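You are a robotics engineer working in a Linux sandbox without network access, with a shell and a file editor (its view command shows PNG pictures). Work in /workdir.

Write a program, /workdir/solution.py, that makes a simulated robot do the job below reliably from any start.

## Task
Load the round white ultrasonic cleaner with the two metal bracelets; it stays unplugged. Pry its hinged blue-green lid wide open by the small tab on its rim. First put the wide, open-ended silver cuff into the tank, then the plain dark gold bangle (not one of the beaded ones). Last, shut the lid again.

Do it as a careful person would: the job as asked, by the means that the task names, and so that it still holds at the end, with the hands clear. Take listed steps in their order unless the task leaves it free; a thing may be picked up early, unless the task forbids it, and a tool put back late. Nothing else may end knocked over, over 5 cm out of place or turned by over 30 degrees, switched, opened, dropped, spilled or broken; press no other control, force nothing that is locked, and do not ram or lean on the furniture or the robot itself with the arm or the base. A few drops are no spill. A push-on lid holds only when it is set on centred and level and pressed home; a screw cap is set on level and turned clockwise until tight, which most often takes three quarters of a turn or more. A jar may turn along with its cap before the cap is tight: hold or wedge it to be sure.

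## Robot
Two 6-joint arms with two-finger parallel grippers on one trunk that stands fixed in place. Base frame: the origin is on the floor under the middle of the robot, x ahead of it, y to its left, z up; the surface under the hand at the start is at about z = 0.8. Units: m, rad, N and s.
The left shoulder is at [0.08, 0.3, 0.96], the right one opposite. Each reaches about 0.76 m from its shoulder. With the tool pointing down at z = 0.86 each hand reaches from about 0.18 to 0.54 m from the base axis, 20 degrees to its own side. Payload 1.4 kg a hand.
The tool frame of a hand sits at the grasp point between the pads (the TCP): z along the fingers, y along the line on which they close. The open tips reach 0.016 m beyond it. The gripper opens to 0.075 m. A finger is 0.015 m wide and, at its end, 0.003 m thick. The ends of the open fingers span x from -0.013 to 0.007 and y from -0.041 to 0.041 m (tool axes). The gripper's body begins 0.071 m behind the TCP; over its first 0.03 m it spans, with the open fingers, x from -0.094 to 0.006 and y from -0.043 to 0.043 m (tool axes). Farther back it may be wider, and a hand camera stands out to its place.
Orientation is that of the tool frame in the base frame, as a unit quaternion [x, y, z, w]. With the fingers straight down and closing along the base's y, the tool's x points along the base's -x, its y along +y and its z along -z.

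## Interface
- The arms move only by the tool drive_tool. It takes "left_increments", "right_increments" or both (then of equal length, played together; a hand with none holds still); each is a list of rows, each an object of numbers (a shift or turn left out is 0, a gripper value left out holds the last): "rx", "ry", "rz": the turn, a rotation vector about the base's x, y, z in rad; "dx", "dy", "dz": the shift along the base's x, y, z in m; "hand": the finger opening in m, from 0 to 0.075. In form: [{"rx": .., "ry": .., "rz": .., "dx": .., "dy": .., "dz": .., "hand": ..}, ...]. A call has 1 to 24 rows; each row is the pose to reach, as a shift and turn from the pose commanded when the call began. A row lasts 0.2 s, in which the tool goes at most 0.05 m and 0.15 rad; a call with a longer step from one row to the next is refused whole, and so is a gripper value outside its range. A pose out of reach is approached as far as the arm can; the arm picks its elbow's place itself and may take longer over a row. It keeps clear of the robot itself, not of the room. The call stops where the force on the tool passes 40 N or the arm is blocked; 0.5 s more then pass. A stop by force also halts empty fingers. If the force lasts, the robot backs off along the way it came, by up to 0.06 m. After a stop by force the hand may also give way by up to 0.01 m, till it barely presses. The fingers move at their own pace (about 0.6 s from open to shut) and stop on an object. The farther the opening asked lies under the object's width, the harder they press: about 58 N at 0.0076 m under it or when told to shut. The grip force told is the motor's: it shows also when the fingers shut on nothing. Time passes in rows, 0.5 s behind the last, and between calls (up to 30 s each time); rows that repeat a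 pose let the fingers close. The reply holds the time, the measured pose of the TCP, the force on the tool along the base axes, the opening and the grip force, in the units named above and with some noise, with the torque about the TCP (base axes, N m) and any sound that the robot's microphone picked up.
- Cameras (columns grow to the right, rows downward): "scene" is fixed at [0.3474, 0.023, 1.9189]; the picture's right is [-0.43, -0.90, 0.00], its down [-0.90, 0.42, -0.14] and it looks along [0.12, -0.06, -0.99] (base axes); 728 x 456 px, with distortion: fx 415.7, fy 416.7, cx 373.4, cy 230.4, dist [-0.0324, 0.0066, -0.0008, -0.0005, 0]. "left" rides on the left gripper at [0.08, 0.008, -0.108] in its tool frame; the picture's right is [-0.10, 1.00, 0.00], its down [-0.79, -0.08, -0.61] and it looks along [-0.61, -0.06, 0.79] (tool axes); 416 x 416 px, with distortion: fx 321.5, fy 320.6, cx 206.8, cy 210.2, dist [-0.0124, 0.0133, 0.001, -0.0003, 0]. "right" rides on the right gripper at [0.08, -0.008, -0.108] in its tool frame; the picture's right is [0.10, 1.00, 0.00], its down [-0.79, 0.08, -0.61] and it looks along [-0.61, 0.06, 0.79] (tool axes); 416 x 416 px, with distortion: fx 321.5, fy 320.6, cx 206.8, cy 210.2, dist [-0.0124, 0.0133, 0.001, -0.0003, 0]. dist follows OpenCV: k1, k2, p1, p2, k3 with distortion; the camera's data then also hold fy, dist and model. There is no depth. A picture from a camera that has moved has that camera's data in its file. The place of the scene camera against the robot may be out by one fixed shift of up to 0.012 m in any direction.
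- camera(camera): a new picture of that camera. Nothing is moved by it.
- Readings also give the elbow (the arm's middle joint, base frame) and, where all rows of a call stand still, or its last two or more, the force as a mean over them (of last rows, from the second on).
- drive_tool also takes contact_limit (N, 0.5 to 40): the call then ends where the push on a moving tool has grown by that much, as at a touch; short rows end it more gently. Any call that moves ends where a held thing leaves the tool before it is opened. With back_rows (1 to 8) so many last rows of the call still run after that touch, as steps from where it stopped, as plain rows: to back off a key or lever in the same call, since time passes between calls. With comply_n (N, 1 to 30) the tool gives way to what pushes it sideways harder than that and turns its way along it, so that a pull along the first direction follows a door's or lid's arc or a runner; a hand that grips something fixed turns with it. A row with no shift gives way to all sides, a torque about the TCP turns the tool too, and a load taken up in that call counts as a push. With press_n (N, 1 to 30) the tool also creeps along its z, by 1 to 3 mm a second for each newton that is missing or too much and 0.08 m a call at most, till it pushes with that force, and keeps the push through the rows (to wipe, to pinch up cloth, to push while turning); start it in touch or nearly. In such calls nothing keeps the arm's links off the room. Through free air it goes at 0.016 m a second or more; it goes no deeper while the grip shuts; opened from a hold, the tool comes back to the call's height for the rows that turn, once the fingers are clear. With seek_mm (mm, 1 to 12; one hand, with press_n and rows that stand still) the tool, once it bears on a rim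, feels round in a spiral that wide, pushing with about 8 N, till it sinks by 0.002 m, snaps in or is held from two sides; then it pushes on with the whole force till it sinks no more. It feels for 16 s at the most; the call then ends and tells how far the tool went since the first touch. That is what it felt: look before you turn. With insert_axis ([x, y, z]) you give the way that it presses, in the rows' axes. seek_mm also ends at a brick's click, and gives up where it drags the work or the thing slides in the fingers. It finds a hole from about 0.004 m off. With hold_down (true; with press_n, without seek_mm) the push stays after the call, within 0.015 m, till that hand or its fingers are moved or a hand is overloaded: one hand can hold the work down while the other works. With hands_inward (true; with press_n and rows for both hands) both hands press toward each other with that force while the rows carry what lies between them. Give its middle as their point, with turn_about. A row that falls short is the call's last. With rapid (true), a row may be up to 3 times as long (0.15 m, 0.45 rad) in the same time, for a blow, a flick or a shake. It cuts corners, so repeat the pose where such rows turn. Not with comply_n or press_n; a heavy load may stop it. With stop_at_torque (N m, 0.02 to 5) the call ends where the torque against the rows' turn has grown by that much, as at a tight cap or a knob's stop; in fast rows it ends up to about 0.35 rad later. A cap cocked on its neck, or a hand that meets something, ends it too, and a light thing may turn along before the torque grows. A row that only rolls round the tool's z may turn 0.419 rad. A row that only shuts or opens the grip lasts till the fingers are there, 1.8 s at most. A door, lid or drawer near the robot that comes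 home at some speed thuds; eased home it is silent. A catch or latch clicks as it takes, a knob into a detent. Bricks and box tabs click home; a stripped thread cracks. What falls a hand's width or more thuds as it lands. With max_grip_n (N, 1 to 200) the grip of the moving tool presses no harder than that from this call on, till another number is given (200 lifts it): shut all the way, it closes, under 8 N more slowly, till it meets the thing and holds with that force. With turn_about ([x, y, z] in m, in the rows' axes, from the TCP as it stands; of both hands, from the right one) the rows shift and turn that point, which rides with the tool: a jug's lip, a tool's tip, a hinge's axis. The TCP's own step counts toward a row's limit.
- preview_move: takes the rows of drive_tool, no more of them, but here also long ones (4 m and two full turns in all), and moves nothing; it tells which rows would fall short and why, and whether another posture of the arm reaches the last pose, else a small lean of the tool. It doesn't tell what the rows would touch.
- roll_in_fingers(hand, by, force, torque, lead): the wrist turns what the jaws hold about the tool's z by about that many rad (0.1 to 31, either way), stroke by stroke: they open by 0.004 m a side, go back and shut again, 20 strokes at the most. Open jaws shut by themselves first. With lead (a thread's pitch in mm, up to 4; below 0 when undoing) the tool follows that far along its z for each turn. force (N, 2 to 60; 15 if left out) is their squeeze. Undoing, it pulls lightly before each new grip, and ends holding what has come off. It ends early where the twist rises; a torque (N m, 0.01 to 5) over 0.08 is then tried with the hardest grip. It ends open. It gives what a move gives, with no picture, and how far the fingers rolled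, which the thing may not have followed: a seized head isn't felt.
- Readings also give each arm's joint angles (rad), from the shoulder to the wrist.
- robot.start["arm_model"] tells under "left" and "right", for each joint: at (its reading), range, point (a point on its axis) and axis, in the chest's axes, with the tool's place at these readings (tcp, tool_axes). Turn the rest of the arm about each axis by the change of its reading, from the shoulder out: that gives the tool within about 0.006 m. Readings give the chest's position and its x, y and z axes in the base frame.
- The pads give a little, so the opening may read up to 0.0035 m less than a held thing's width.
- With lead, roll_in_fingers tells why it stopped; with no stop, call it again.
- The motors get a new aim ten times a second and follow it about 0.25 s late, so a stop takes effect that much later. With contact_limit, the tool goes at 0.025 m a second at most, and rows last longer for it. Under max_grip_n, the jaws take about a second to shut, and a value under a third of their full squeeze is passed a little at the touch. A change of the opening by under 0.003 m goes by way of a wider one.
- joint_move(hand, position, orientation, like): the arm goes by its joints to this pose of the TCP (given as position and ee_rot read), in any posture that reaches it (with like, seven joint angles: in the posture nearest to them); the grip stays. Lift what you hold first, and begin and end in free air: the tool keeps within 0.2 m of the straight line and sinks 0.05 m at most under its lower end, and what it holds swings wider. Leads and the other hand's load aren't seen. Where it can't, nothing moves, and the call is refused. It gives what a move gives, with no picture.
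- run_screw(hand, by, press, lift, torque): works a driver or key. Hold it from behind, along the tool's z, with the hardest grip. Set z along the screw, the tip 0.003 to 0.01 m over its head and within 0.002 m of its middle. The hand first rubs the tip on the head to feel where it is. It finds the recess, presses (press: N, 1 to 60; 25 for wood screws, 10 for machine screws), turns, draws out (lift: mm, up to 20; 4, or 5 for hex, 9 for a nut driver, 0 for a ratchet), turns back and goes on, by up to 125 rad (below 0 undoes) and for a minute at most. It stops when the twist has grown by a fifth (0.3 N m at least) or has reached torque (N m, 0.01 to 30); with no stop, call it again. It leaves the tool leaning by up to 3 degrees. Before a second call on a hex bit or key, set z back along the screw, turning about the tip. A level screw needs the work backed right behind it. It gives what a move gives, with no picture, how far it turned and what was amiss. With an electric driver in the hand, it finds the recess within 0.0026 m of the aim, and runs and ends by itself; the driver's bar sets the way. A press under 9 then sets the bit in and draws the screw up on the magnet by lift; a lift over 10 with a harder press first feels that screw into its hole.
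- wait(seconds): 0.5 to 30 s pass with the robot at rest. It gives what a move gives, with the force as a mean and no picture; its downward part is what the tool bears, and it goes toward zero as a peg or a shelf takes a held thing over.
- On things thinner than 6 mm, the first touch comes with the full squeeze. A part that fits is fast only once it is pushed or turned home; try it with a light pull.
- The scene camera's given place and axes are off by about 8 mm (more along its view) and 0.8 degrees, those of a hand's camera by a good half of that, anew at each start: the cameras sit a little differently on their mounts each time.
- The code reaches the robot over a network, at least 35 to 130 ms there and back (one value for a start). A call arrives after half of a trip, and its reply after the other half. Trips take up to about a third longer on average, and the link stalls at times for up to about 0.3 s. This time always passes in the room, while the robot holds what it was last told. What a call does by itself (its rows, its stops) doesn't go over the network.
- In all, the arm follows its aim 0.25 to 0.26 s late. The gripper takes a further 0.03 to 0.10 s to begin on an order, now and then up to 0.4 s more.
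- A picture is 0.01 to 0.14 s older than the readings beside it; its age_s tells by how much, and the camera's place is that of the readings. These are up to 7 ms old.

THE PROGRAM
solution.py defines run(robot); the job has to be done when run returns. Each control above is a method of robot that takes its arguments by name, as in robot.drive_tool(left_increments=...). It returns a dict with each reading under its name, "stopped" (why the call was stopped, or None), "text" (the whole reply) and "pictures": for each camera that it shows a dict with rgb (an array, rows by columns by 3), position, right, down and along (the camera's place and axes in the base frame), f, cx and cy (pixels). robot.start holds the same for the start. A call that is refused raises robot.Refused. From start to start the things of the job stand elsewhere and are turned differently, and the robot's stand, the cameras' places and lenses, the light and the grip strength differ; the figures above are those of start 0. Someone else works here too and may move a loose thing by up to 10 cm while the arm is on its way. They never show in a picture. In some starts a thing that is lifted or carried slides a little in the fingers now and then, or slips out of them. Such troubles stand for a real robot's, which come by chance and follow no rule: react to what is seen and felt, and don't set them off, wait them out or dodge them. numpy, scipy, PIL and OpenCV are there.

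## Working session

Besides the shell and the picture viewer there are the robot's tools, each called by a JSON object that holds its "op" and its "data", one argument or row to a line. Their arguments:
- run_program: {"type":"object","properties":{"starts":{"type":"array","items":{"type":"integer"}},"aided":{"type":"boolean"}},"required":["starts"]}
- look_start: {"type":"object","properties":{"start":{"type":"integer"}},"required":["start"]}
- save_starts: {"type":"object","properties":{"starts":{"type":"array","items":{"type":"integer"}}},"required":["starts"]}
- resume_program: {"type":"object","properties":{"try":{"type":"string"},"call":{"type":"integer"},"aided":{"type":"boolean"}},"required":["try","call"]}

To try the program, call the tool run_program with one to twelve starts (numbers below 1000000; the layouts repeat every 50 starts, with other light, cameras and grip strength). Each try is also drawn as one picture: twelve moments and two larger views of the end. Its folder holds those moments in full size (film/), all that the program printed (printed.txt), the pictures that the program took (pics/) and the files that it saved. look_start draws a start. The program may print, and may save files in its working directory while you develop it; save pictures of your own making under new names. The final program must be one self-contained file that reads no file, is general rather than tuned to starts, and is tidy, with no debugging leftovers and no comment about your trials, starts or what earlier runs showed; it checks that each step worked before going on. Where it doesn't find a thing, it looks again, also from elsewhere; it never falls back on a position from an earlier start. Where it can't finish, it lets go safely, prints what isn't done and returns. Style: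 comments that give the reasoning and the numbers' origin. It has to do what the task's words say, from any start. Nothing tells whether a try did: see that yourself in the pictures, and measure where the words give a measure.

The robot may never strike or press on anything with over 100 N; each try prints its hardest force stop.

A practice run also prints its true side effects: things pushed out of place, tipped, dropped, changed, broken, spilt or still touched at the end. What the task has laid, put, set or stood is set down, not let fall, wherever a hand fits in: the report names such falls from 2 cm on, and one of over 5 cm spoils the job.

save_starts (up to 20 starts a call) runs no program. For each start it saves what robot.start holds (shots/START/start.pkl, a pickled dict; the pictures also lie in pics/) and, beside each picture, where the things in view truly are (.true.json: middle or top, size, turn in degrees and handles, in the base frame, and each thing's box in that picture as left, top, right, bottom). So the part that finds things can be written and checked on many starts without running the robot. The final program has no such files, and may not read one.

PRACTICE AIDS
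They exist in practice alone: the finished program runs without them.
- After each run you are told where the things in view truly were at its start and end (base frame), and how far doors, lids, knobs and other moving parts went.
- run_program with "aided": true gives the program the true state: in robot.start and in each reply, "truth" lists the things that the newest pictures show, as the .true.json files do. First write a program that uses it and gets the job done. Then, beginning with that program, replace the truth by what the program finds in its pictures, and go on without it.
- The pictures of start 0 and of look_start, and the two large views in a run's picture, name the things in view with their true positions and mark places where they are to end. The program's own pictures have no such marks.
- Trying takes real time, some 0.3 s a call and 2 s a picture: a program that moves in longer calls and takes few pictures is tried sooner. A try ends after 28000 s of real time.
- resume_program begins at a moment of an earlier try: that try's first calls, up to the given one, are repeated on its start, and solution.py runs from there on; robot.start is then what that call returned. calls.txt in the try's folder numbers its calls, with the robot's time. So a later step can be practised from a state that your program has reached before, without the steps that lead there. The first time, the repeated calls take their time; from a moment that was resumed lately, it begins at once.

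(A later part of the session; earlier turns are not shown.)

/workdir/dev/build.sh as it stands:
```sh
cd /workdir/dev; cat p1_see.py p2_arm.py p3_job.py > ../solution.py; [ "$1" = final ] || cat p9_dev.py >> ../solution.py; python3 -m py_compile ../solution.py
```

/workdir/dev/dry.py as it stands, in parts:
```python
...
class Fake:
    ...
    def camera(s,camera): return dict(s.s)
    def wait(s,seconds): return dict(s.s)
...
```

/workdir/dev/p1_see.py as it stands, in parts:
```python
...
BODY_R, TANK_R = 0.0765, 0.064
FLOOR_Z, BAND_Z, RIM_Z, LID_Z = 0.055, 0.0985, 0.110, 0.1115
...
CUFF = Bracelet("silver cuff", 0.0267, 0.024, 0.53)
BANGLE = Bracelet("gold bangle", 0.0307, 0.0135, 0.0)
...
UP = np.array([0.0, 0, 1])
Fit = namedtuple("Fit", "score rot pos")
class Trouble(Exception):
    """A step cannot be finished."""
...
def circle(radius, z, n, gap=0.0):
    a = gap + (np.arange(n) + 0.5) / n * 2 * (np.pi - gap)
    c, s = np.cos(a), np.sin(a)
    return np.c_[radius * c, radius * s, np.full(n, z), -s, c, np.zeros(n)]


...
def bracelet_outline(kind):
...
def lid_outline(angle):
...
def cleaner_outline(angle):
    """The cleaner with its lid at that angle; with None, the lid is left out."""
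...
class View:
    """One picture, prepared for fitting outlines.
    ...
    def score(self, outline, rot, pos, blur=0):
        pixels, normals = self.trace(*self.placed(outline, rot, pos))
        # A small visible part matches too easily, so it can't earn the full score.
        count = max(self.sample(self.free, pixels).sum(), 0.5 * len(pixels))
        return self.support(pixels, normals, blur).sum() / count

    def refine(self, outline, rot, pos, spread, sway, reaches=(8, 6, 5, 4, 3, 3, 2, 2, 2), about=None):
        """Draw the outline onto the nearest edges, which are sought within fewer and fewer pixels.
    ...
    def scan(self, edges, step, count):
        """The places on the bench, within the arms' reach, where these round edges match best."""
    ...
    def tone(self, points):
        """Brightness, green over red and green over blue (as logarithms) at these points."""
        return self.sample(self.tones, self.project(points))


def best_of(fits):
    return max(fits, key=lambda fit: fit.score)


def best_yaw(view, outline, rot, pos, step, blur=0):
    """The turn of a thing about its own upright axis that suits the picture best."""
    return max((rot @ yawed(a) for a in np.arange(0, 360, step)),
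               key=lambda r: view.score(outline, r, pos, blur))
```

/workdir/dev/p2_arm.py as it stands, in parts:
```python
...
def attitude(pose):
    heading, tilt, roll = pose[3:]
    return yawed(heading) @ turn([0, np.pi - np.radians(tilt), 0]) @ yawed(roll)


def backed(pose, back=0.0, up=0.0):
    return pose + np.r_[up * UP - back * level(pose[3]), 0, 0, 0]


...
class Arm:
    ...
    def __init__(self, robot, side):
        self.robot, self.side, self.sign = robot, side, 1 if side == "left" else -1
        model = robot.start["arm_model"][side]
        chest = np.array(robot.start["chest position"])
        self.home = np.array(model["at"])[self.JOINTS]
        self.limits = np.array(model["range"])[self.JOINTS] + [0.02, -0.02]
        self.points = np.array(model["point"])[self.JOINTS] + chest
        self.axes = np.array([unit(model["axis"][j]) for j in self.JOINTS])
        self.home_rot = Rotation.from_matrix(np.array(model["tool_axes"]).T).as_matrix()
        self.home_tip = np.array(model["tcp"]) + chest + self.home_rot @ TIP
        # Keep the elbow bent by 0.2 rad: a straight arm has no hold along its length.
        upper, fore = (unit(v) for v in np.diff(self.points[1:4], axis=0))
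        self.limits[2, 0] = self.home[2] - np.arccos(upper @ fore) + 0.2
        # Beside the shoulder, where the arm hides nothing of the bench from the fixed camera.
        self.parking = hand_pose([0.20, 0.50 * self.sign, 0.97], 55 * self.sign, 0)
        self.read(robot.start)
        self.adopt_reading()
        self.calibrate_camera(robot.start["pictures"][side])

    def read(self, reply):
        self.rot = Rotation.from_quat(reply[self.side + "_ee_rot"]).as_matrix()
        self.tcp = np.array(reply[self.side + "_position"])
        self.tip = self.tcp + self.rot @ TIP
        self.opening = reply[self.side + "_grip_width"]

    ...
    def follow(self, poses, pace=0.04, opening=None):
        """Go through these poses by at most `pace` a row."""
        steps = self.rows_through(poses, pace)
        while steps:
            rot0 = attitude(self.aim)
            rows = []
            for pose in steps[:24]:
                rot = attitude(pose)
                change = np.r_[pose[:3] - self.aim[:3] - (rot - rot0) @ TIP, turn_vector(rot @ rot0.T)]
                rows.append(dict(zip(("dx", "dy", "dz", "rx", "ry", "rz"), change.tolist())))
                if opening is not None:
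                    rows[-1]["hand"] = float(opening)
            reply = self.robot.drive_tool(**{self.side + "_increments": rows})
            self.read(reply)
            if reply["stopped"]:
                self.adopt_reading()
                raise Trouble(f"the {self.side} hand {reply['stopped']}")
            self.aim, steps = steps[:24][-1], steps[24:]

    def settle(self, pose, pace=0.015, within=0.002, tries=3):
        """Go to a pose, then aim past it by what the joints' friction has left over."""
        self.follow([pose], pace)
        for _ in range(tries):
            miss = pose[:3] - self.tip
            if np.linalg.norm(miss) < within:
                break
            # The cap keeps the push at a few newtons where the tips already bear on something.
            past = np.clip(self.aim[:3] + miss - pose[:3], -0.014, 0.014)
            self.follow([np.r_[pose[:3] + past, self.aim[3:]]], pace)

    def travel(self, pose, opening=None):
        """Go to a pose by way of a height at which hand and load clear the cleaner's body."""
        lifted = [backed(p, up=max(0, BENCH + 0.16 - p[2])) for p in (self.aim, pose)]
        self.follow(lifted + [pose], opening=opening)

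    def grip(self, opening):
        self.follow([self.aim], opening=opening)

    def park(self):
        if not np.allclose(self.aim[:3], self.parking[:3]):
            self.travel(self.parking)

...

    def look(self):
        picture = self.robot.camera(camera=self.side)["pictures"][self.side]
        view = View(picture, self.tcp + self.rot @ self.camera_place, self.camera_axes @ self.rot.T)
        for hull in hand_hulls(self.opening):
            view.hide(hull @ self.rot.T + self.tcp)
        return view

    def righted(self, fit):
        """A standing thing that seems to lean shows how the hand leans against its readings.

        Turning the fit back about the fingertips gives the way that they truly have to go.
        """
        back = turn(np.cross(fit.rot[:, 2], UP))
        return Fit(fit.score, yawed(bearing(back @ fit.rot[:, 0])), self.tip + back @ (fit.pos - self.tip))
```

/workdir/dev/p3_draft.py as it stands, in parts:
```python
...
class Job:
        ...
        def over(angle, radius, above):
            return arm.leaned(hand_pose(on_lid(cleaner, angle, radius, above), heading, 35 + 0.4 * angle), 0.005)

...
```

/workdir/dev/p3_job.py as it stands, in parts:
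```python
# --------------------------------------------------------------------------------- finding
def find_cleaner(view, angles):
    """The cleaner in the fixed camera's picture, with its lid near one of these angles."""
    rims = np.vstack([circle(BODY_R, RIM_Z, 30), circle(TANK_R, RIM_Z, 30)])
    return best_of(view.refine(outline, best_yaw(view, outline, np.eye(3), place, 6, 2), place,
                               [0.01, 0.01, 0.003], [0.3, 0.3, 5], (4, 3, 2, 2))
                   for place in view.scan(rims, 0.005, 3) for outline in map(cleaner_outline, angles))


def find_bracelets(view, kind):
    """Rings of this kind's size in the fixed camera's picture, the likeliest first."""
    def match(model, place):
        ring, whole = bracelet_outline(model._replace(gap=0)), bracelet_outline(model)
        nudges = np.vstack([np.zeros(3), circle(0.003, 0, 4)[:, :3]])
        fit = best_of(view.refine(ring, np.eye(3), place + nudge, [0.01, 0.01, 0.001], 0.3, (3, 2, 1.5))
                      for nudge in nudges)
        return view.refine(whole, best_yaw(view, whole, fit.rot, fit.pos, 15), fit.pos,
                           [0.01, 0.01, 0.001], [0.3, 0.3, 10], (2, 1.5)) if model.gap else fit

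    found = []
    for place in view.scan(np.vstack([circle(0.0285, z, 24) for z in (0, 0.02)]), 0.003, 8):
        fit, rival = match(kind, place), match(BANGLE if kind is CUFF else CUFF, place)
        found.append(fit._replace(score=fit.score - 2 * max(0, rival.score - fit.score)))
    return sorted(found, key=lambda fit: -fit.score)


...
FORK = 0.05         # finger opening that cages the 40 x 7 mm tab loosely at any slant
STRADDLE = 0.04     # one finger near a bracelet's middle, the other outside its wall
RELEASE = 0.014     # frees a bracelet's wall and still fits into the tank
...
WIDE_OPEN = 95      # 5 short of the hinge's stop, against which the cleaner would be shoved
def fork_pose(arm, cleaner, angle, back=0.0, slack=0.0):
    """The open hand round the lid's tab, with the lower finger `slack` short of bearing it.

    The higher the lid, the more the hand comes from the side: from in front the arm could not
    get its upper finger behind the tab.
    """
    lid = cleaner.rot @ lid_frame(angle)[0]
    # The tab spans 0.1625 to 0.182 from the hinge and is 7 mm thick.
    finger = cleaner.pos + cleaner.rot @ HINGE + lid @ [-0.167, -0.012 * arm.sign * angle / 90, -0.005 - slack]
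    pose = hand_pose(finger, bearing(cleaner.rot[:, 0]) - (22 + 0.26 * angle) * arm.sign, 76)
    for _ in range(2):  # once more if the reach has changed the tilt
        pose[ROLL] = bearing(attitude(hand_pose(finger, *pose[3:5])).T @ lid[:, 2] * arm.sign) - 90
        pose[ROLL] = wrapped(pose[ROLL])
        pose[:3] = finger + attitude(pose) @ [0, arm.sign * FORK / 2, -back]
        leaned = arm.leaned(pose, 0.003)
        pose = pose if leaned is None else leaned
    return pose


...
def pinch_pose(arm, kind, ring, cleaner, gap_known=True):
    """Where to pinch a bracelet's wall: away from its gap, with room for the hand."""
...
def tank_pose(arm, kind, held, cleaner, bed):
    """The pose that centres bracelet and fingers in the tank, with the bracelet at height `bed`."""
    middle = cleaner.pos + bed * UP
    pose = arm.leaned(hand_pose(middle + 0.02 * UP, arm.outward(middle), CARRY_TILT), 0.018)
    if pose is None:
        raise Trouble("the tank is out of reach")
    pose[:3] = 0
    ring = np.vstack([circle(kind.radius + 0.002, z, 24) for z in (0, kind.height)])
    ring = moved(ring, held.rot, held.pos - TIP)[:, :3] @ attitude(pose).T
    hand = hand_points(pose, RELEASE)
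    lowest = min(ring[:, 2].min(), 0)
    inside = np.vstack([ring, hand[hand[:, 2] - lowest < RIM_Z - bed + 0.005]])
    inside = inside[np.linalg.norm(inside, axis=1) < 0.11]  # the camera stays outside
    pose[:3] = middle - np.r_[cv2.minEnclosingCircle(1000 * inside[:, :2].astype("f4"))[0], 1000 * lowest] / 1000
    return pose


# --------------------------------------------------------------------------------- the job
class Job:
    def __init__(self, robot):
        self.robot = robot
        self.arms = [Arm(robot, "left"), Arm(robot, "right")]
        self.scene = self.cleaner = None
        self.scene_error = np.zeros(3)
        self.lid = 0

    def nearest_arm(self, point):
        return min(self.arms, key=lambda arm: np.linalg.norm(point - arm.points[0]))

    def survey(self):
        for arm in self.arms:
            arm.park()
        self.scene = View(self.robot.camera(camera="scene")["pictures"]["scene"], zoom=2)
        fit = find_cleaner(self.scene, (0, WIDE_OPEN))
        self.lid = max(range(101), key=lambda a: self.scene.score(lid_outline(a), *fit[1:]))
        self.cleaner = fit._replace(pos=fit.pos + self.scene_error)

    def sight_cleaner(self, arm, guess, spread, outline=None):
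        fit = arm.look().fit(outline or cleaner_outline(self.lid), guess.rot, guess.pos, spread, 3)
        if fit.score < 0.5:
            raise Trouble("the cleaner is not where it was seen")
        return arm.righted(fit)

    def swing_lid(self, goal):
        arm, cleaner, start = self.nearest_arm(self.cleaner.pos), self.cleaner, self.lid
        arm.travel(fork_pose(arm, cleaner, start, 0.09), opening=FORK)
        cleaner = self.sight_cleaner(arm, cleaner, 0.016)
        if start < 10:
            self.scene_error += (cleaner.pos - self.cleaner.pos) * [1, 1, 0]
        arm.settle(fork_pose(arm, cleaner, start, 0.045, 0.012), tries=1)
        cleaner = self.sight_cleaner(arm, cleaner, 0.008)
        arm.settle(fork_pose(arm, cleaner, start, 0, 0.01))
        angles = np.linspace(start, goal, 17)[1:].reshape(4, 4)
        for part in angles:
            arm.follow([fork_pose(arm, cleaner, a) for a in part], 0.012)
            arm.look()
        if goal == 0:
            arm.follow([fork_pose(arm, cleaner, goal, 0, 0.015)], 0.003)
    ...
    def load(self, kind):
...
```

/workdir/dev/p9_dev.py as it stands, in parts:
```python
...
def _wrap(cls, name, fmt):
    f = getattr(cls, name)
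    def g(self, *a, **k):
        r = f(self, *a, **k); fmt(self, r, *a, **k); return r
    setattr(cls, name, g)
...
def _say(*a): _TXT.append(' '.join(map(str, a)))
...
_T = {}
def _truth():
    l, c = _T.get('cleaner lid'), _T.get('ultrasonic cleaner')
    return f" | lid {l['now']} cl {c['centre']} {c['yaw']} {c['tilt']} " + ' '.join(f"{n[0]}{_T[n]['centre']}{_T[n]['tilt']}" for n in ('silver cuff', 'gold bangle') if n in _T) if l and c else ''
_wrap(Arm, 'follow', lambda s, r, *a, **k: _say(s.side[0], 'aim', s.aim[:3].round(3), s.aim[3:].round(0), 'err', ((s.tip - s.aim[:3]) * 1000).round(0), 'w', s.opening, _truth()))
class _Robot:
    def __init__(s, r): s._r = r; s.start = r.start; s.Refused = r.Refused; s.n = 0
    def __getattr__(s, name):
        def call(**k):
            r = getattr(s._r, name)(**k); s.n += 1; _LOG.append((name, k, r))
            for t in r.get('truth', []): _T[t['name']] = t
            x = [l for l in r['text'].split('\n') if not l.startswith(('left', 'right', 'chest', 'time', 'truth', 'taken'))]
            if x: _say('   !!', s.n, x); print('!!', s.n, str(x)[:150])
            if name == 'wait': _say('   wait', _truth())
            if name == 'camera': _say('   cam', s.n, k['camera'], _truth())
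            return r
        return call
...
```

View /tmp/m.png

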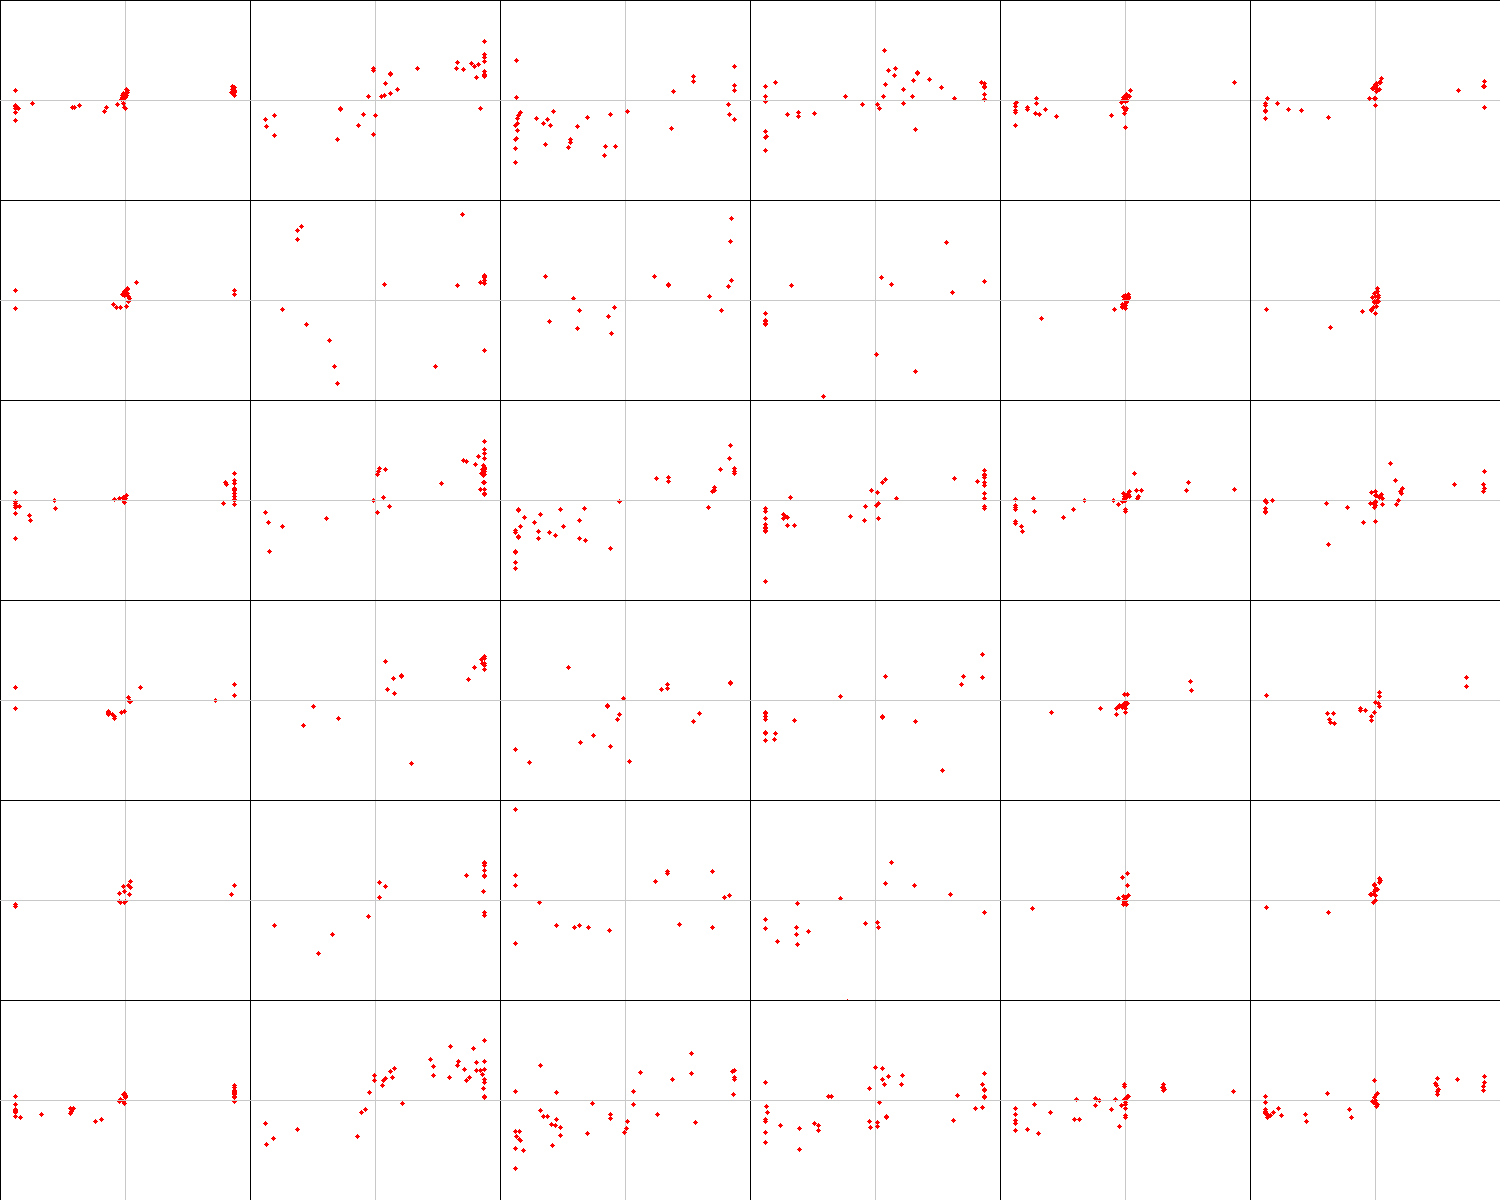

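```bash
cd /workdir/dev && cat > t8.py <<'E'
import pickle,sys,numpy as np,cv2
rows=[]
for run in sys.argv[1:]:
    L=pickle.load(open(f'/workdir/runs/{run}/log.pkl','rb'));ims=[]
    c=[t for t in L[0][2]['truth'] if t['name']=='cleaner lid'][0]['centre']
    want=0
    for n,k,r in L:
        if n=='drive_tool' and list(k.values())[0][-1].get('hand')==0.075: want=2
        if n=='camera' and want:
            want-=1;p=r['pictures'][k['camera']];im=p['rgb']
            if k['camera']=='scene':
                q=np.array([p[a] for a in('right','down','along')])@(np.array(c)-p['position']);u,v=int(p['cx']+p['f']*q[0]/q[2]),int(p['cy']+p['f']*q[1]/q[2])
                im=cv2.resize(im[v-40:v+40,u-40:u+40],(416,416),interpolation=cv2.INTER_CUBIC)
            ims.append(im)
    rows.append(np.hstack(ims[:4]))
cv2.imwrite('/tmp/m.png',np.vstack(rows)[...,::-1])
E
python3 t8.py 010_start6 010_start2 010_start3
```

```text
(no output)
```

View /tmp/m.png

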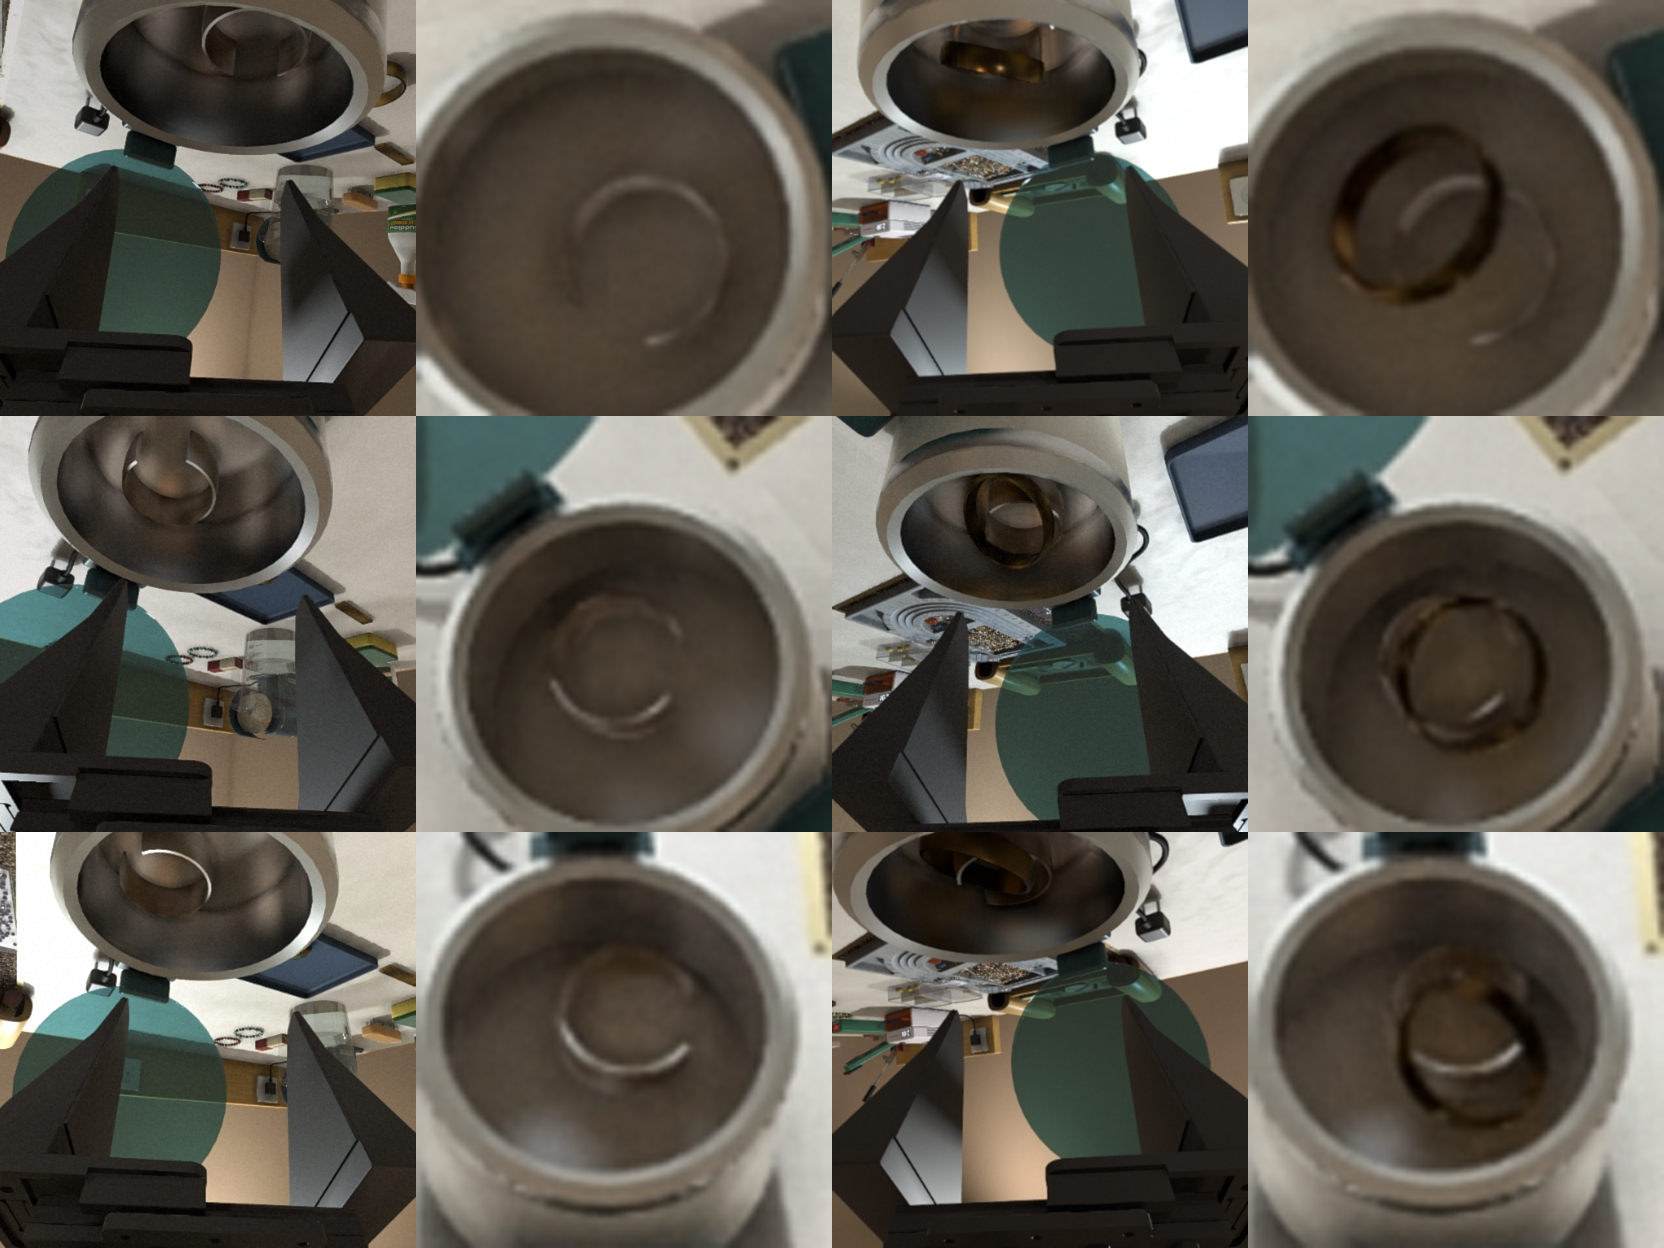

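```bash
cd /workdir/dev && python3 - <<'E'
s=open('p2_arm.py').read()
a=s.index("    def settle(");b=s.index("    def travel(")
s=s[:a]+'''    def rest(self):
        """The soft arm swings on after a move, most when stretched: wait till it is still."""
        for _ in range(3):
            if self.still:
                break
            before = self.tip
            self.read(self.robot.wait(seconds=0.5))
            self.still = np.linalg.norm(self.tip - before) < 0.003

    def settle(self, pose, tries=3, landing=False):
        """Go to a pose, then aim past it by what the joints' friction has left over.

        In a landing, too low is as good as right: it only means a light touch.
        """
        self.follow([pose], 0.012)
        for _ in range(tries):
            self.rest()
            miss = pose[:3] - self.tip
            if landing:
                miss[2] = min(miss[2], 0)
            if np.linalg.norm(miss) < 0.003:
                break
            # The cap keeps the push at a few newtons where the tips already bear on something.
            past = np.clip(self.aim[:3] + 0.8 * miss - pose[:3], -0.012, 0.012)
            self.follow([np.r_[pose[:3] + past, self.aim[3:]]], 0.004)

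'''+s[b:]
s=s.replace('''            self.read(reply)
            if reply["stopped"]:''','''            self.read(reply)
            self.still = False
            if reply["stopped"]:''')
s=s.replace("        self.read(robot.start)\n","        self.still = True\n        self.read(robot.start)\n")
s=s.replace('''    def look(self):
''','''    def look(self):
        self.rest()
''')
open('p2_arm.py','w').write(s)

s=open('p3_job.py').read()
a=s.index("def find_cleaner(");b=s.index("def find_bracelets(")
s=s[:a]+'''def lid_angle(view, cleaner):
    return max(range(101), key=lambda angle: view.score(lid_outline(angle), cleaner.rot, cleaner.pos))


def find_cleaner(view):
    """The cleaner and its lid's angle in a picture from above: first its rims, then its console."""
    def drawn_on(outline, rot, pos):
        return view.refine(outline, rot, pos, [0.01, 0.01, 0.003], [0.3, 0.3, 5], (4, 3, 2, 2))

    rims = np.vstack([circle(BODY_R, RIM_Z, 30), circle(TANK_R, RIM_Z, 30)])
    fit = best_of(drawn_on(outline, best_yaw(view, outline, np.eye(3), place, 6, 2), place)
                  for place in view.scan(rims, 0.005, 3) for outline in map(cleaner_outline, (0, WIDE_OPEN)))
    fit = drawn_on(cleaner_outline(lid_angle(view, fit)), fit.rot, fit.pos)
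    return fit, lid_angle(view, fit)


def tank_pattern(view, cleaner):
    """The fine detail seen through the tank's mouth, on a 2 mm grid; the bare tank has none."""
    x, y = np.meshgrid(*[np.arange(-0.056, 0.057, 0.002)] * 2)
    inside = (np.hypot(x, y) < TANK_R - 0.008).astype("f4")
    bright = view.tone(cleaner.pos + np.dstack([x, y, np.full_like(x, RIM_Z)]))[..., 0]
    fine, coarse = (cv2.GaussianBlur(bright * inside, (0, 0), s) / (cv2.GaussianBlur(inside, (0, 0), s) + 1e-6)
                    for s in (0.7, 3))
    return (fine - coarse)[inside > 0]


'''+s[b:]
s=s.replace("-0.167, -0.012","-0.170, -0.012")
a=s.index("# --------------------------------------------------------------------------------- the job")
s=s[:a]+'''# --------------------------------------------------------------------------------- the job
class Job:
    def __init__(self, robot):
        self.robot = robot
        self.arms = [Arm(robot, "left"), Arm(robot, "right")]
        self.scene = self.cleaner = self.lid = self.tank = None
        self.scene_error = np.zeros(3)

    def nearest_arm(self, point):
        return min(self.arms, key=lambda arm: np.linalg.norm(point - arm.points[0]))

    def persist(self, action, done):
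        """Repeat a step till the fixed camera shows it done."""
        for _ in range(6):
            if done():
                return
            try:
                action()
            except Trouble as trouble:
                print(f"Looking again: {trouble}.")
            self.survey()
        if not done():
            raise Trouble("six attempts failed")

    # ---- looking
    def survey(self):
        for arm in self.arms:
            arm.park()
        self.scene = View(self.robot.camera(camera="scene")["pictures"]["scene"], zoom=2)
        fit, self.lid = find_cleaner(self.scene)
        self.tank = tank_pattern(self.scene, fit)
        self.cleaner = fit._replace(pos=fit.pos + self.scene_error)

    @staticmethod
    def sight_cleaner(arm, view, outline, guess, spread):
        fit = view.fit(outline, guess.rot, guess.pos, spread, 3)
        if fit.score < 0.55:
            raise Trouble("the cleaner is not where it was seen")
        return arm.righted(fit)

    @staticmethod
    def sight_bracelet(arm, kind, guess, spread):
        view, outline = arm.look(), bracelet_outline(kind)
        fit = view.fit(bracelet_outline(kind._replace(gap=0)), guess.rot, guess.pos, [spread, spread, 0.008], 3)
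        if kind.gap:
            fit = view.refine(outline, best_yaw(view, outline, fit.rot, fit.pos, 5), fit.pos,
                              0.003, [2, 2, 10], (4, 3, 2, 2))
        if fit.score < 0.6:
            raise Trouble(f"the {kind.name} is not where it was seen")
        return arm.righted(fit)

    @staticmethod
    def sight_held(arm, view, kind, held):
        """How the bracelet now sits in the hand (tool frame); it may have slid."""
        fit = view.fit(bracelet_outline(kind), arm.rot @ held.rot, arm.tcp + arm.rot @ held.pos, 0.005, 7)
        if fit.score > 0.6:
            return Fit(fit.score, arm.rot.T @ fit.rot, arm.rot.T @ (fit.pos - arm.tcp))
        if arm.opening < 0.001:
            raise Trouble(f"the {kind.name} is not in the hand")
        return held

    # ---- the lid
    def swing_lid(self, goal):
        arm, cleaner, start = self.nearest_arm(self.cleaner.pos), self.cleaner, self.lid
        # At a raised lid the camera sees nothing of the body.
        outline = cleaner_outline(start) if start < 30 else lid_outline(start)
        arm.travel(fork_pose(arm, cleaner, start, 0.09), opening=FORK)
        cleaner = self.sight_cleaner(arm, arm.look(), outline, cleaner, 0.016)
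        if start < 30:
            self.scene_error += (cleaner.pos - self.cleaner.pos) * [1, 1, 0]
        try:
            arm.settle(fork_pose(arm, cleaner, start, 0.05, 0.012), tries=1)
            cleaner = self.sight_cleaner(arm, arm.look(), outline, cleaner, 0.008)
            arm.settle(fork_pose(arm, cleaner, start, 0, 0.012), tries=1)
            if goal > start:
                arm.follow([fork_pose(arm, cleaner, a) for a in np.linspace(start, goal, 17)], 0.012)
            else:
                arm.follow([fork_pose(arm, cleaner, a) for a in np.linspace(start, min(start, 12), 15)], 0.012)
                cleaner = self.sight_cleaner(arm, arm.look(), cleaner_outline(None), cleaner, 0.01)
                arm.follow([fork_pose(arm, cleaner, 0), fork_pose(arm, cleaner, 0, 0, 0.016)], 0.003)
        finally:
            arm.follow([arm.aim - np.r_[0.08 * attitude(arm.aim)[:, 2], 0, 0, 0]], 0.015)
        arm.look()

    def open_lid(self):
        self.persist(lambda: self.swing_lid(WIDE_OPEN), lambda: self.lid > WIDE_OPEN - 10)

    def shut_lid(self):
        self.persist(lambda: self.swing_lid(0), lambda: self.lid < 10)

    # ---- the bracelets
    def approach(self, kind):
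        """Bring the open fingers over a bracelet; gives the arm, the bracelet and the pinch."""
        ring = find_bracelets(self.scene, kind, self.cleaner.pos - self.scene_error)[0]
        ring = ring._replace(pos=ring.pos + self.scene_error)
        arm = self.nearest_arm(ring.pos)
        arm.travel(backed(pinch_pose(arm, kind, ring, self.cleaner, False), 0.035, 0.065), opening=STRADDLE)
        ring = self.sight_bracelet(arm, kind, ring, 0.02)
        pinch = pinch_pose(arm, kind, ring, self.cleaner)
        arm.settle(backed(pinch, 0.015, 0.04), tries=1)
        closer = self.sight_bracelet(arm, kind, ring, 0.008)
        pinch[:3] += closer.pos - ring.pos
        return arm, closer, pinch

    def carry_in(self, arm, kind, held, pinch):
        arm.follow([backed(pinch, 0, 0.025)], 0.012)
        held = self.sight_held(arm, arm.look(), kind, held)
        # Aim a little under the floor, or under the top of the cuff, so that it is set down.
        bed = FLOOR_Z - 0.003 if kind is CUFF else FLOOR_Z + CUFF.height - 0.008
        depth = RIM_Z - bed
        hover = backed(tank_pose(arm, kind, held, self.cleaner, bed), 0.03, depth + 0.035)
        lifted = backed(pinch, 0, hover[2] - pinch[2])
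        before_lid = backed(lifted, max(0, (lifted - hover)[:3] @ self.cleaner.rot[:, 0]))
        arm.follow([lifted, before_lid, hover], 0.03)
        view = arm.look()
        held = self.sight_held(arm, view, kind, held)
        cleaner = self.sight_cleaner(arm, view, cleaner_outline(self.lid), self.cleaner, 0.016)
        inside = tank_pose(arm, kind, held, cleaner, bed)
        arm.settle(backed(inside, 0, depth + 0.012), tries=1, landing=True)
        arm.settle(inside, tries=1, landing=True)
        arm.grip(RELEASE)
        arm.follow([backed(inside, 0, depth + 0.04)], 0.015)

    def transfer(self, kind):
        arm, ring, pinch = self.approach(kind)
        arm.follow([backed(pinch, 0, 0.028)], 0.012)
        arm.settle(pinch, landing=True)
        arm.rest()
        held = Fit(0, arm.rot.T @ ring.rot, arm.rot.T @ (ring.pos - arm.tcp))
        arm.grip(0)
        self.carry_in(arm, kind, held, pinch)

    def load(self, kind):
        before = self.tank
        self.persist(lambda: self.transfer(kind), lambda: self.tank_change(before) > 0.025)

    def tank_change(self, before):
        return np.percentile(abs(self.tank - before), 97)


def run(robot):
    job = Job(robot)
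    job.survey()
    job.open_lid()
    job.load(CUFF)
    job.load(BANGLE)
    job.shut_lid()
'''
s=s.replace("def find_bracelets(view, kind):","def find_bracelets(view, kind, tank):").replace('''        fit, rival = match''','''        if np.linalg.norm((place - tank)[:2]) < BODY_R + 0.015:
            continue
        fit, rival = match''')
s=s.replace("middle + 0.02 * UP","middle + 0.015 * UP")
open('p3_job.py','w').write(s)
s=open('p9_dev.py').read()
s=s.replace("class _Robot:","""_wrap(Job, 'tank_change', lambda s, r, *a: r and (_say('   tank', r), print('t%.3f' % r, end=' ')))
_wrap(Job, 'survey', lambda s, r, *a: (_say('   survey', s.lid, s.cleaner.score, s.cleaner.pos), print('L%d' % s.lid, end=' ')))
_wrap(Arm, 'rest', lambda s, r: _say('   rest', ((s.tip - s.aim[:3]) * 1000).round(0)))
class _Robot:""").replace("            if name == 'wait': _say('   wait', _truth())\n","")
s=s.replace("""cl {c['centre']} {c['yaw']} {c['tilt']} " + ' '.join(f"{n[0]}{_T[n]['centre']}{_T[n]['tilt']}" for n in ('silver cuff', 'gold bangle') if n in _T) if l and c else ''""","""" + ' '.join(_new(n[0], f"{_T[n]['centre']}{_T[n].get('yaw')}/{_T[n].get('tilt')}") for n in ('ultrasonic cleaner', 'silver cuff', 'gold bangle') if n in _T) if l and c else ''
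_O = {}
def _new(k, v):
    o = _O.get(k); _O[k] = v; return '' if o == v else k + v""")
open('p9_dev.py','w').write(s)
E
sh build.sh
```

```text
(no output)
```

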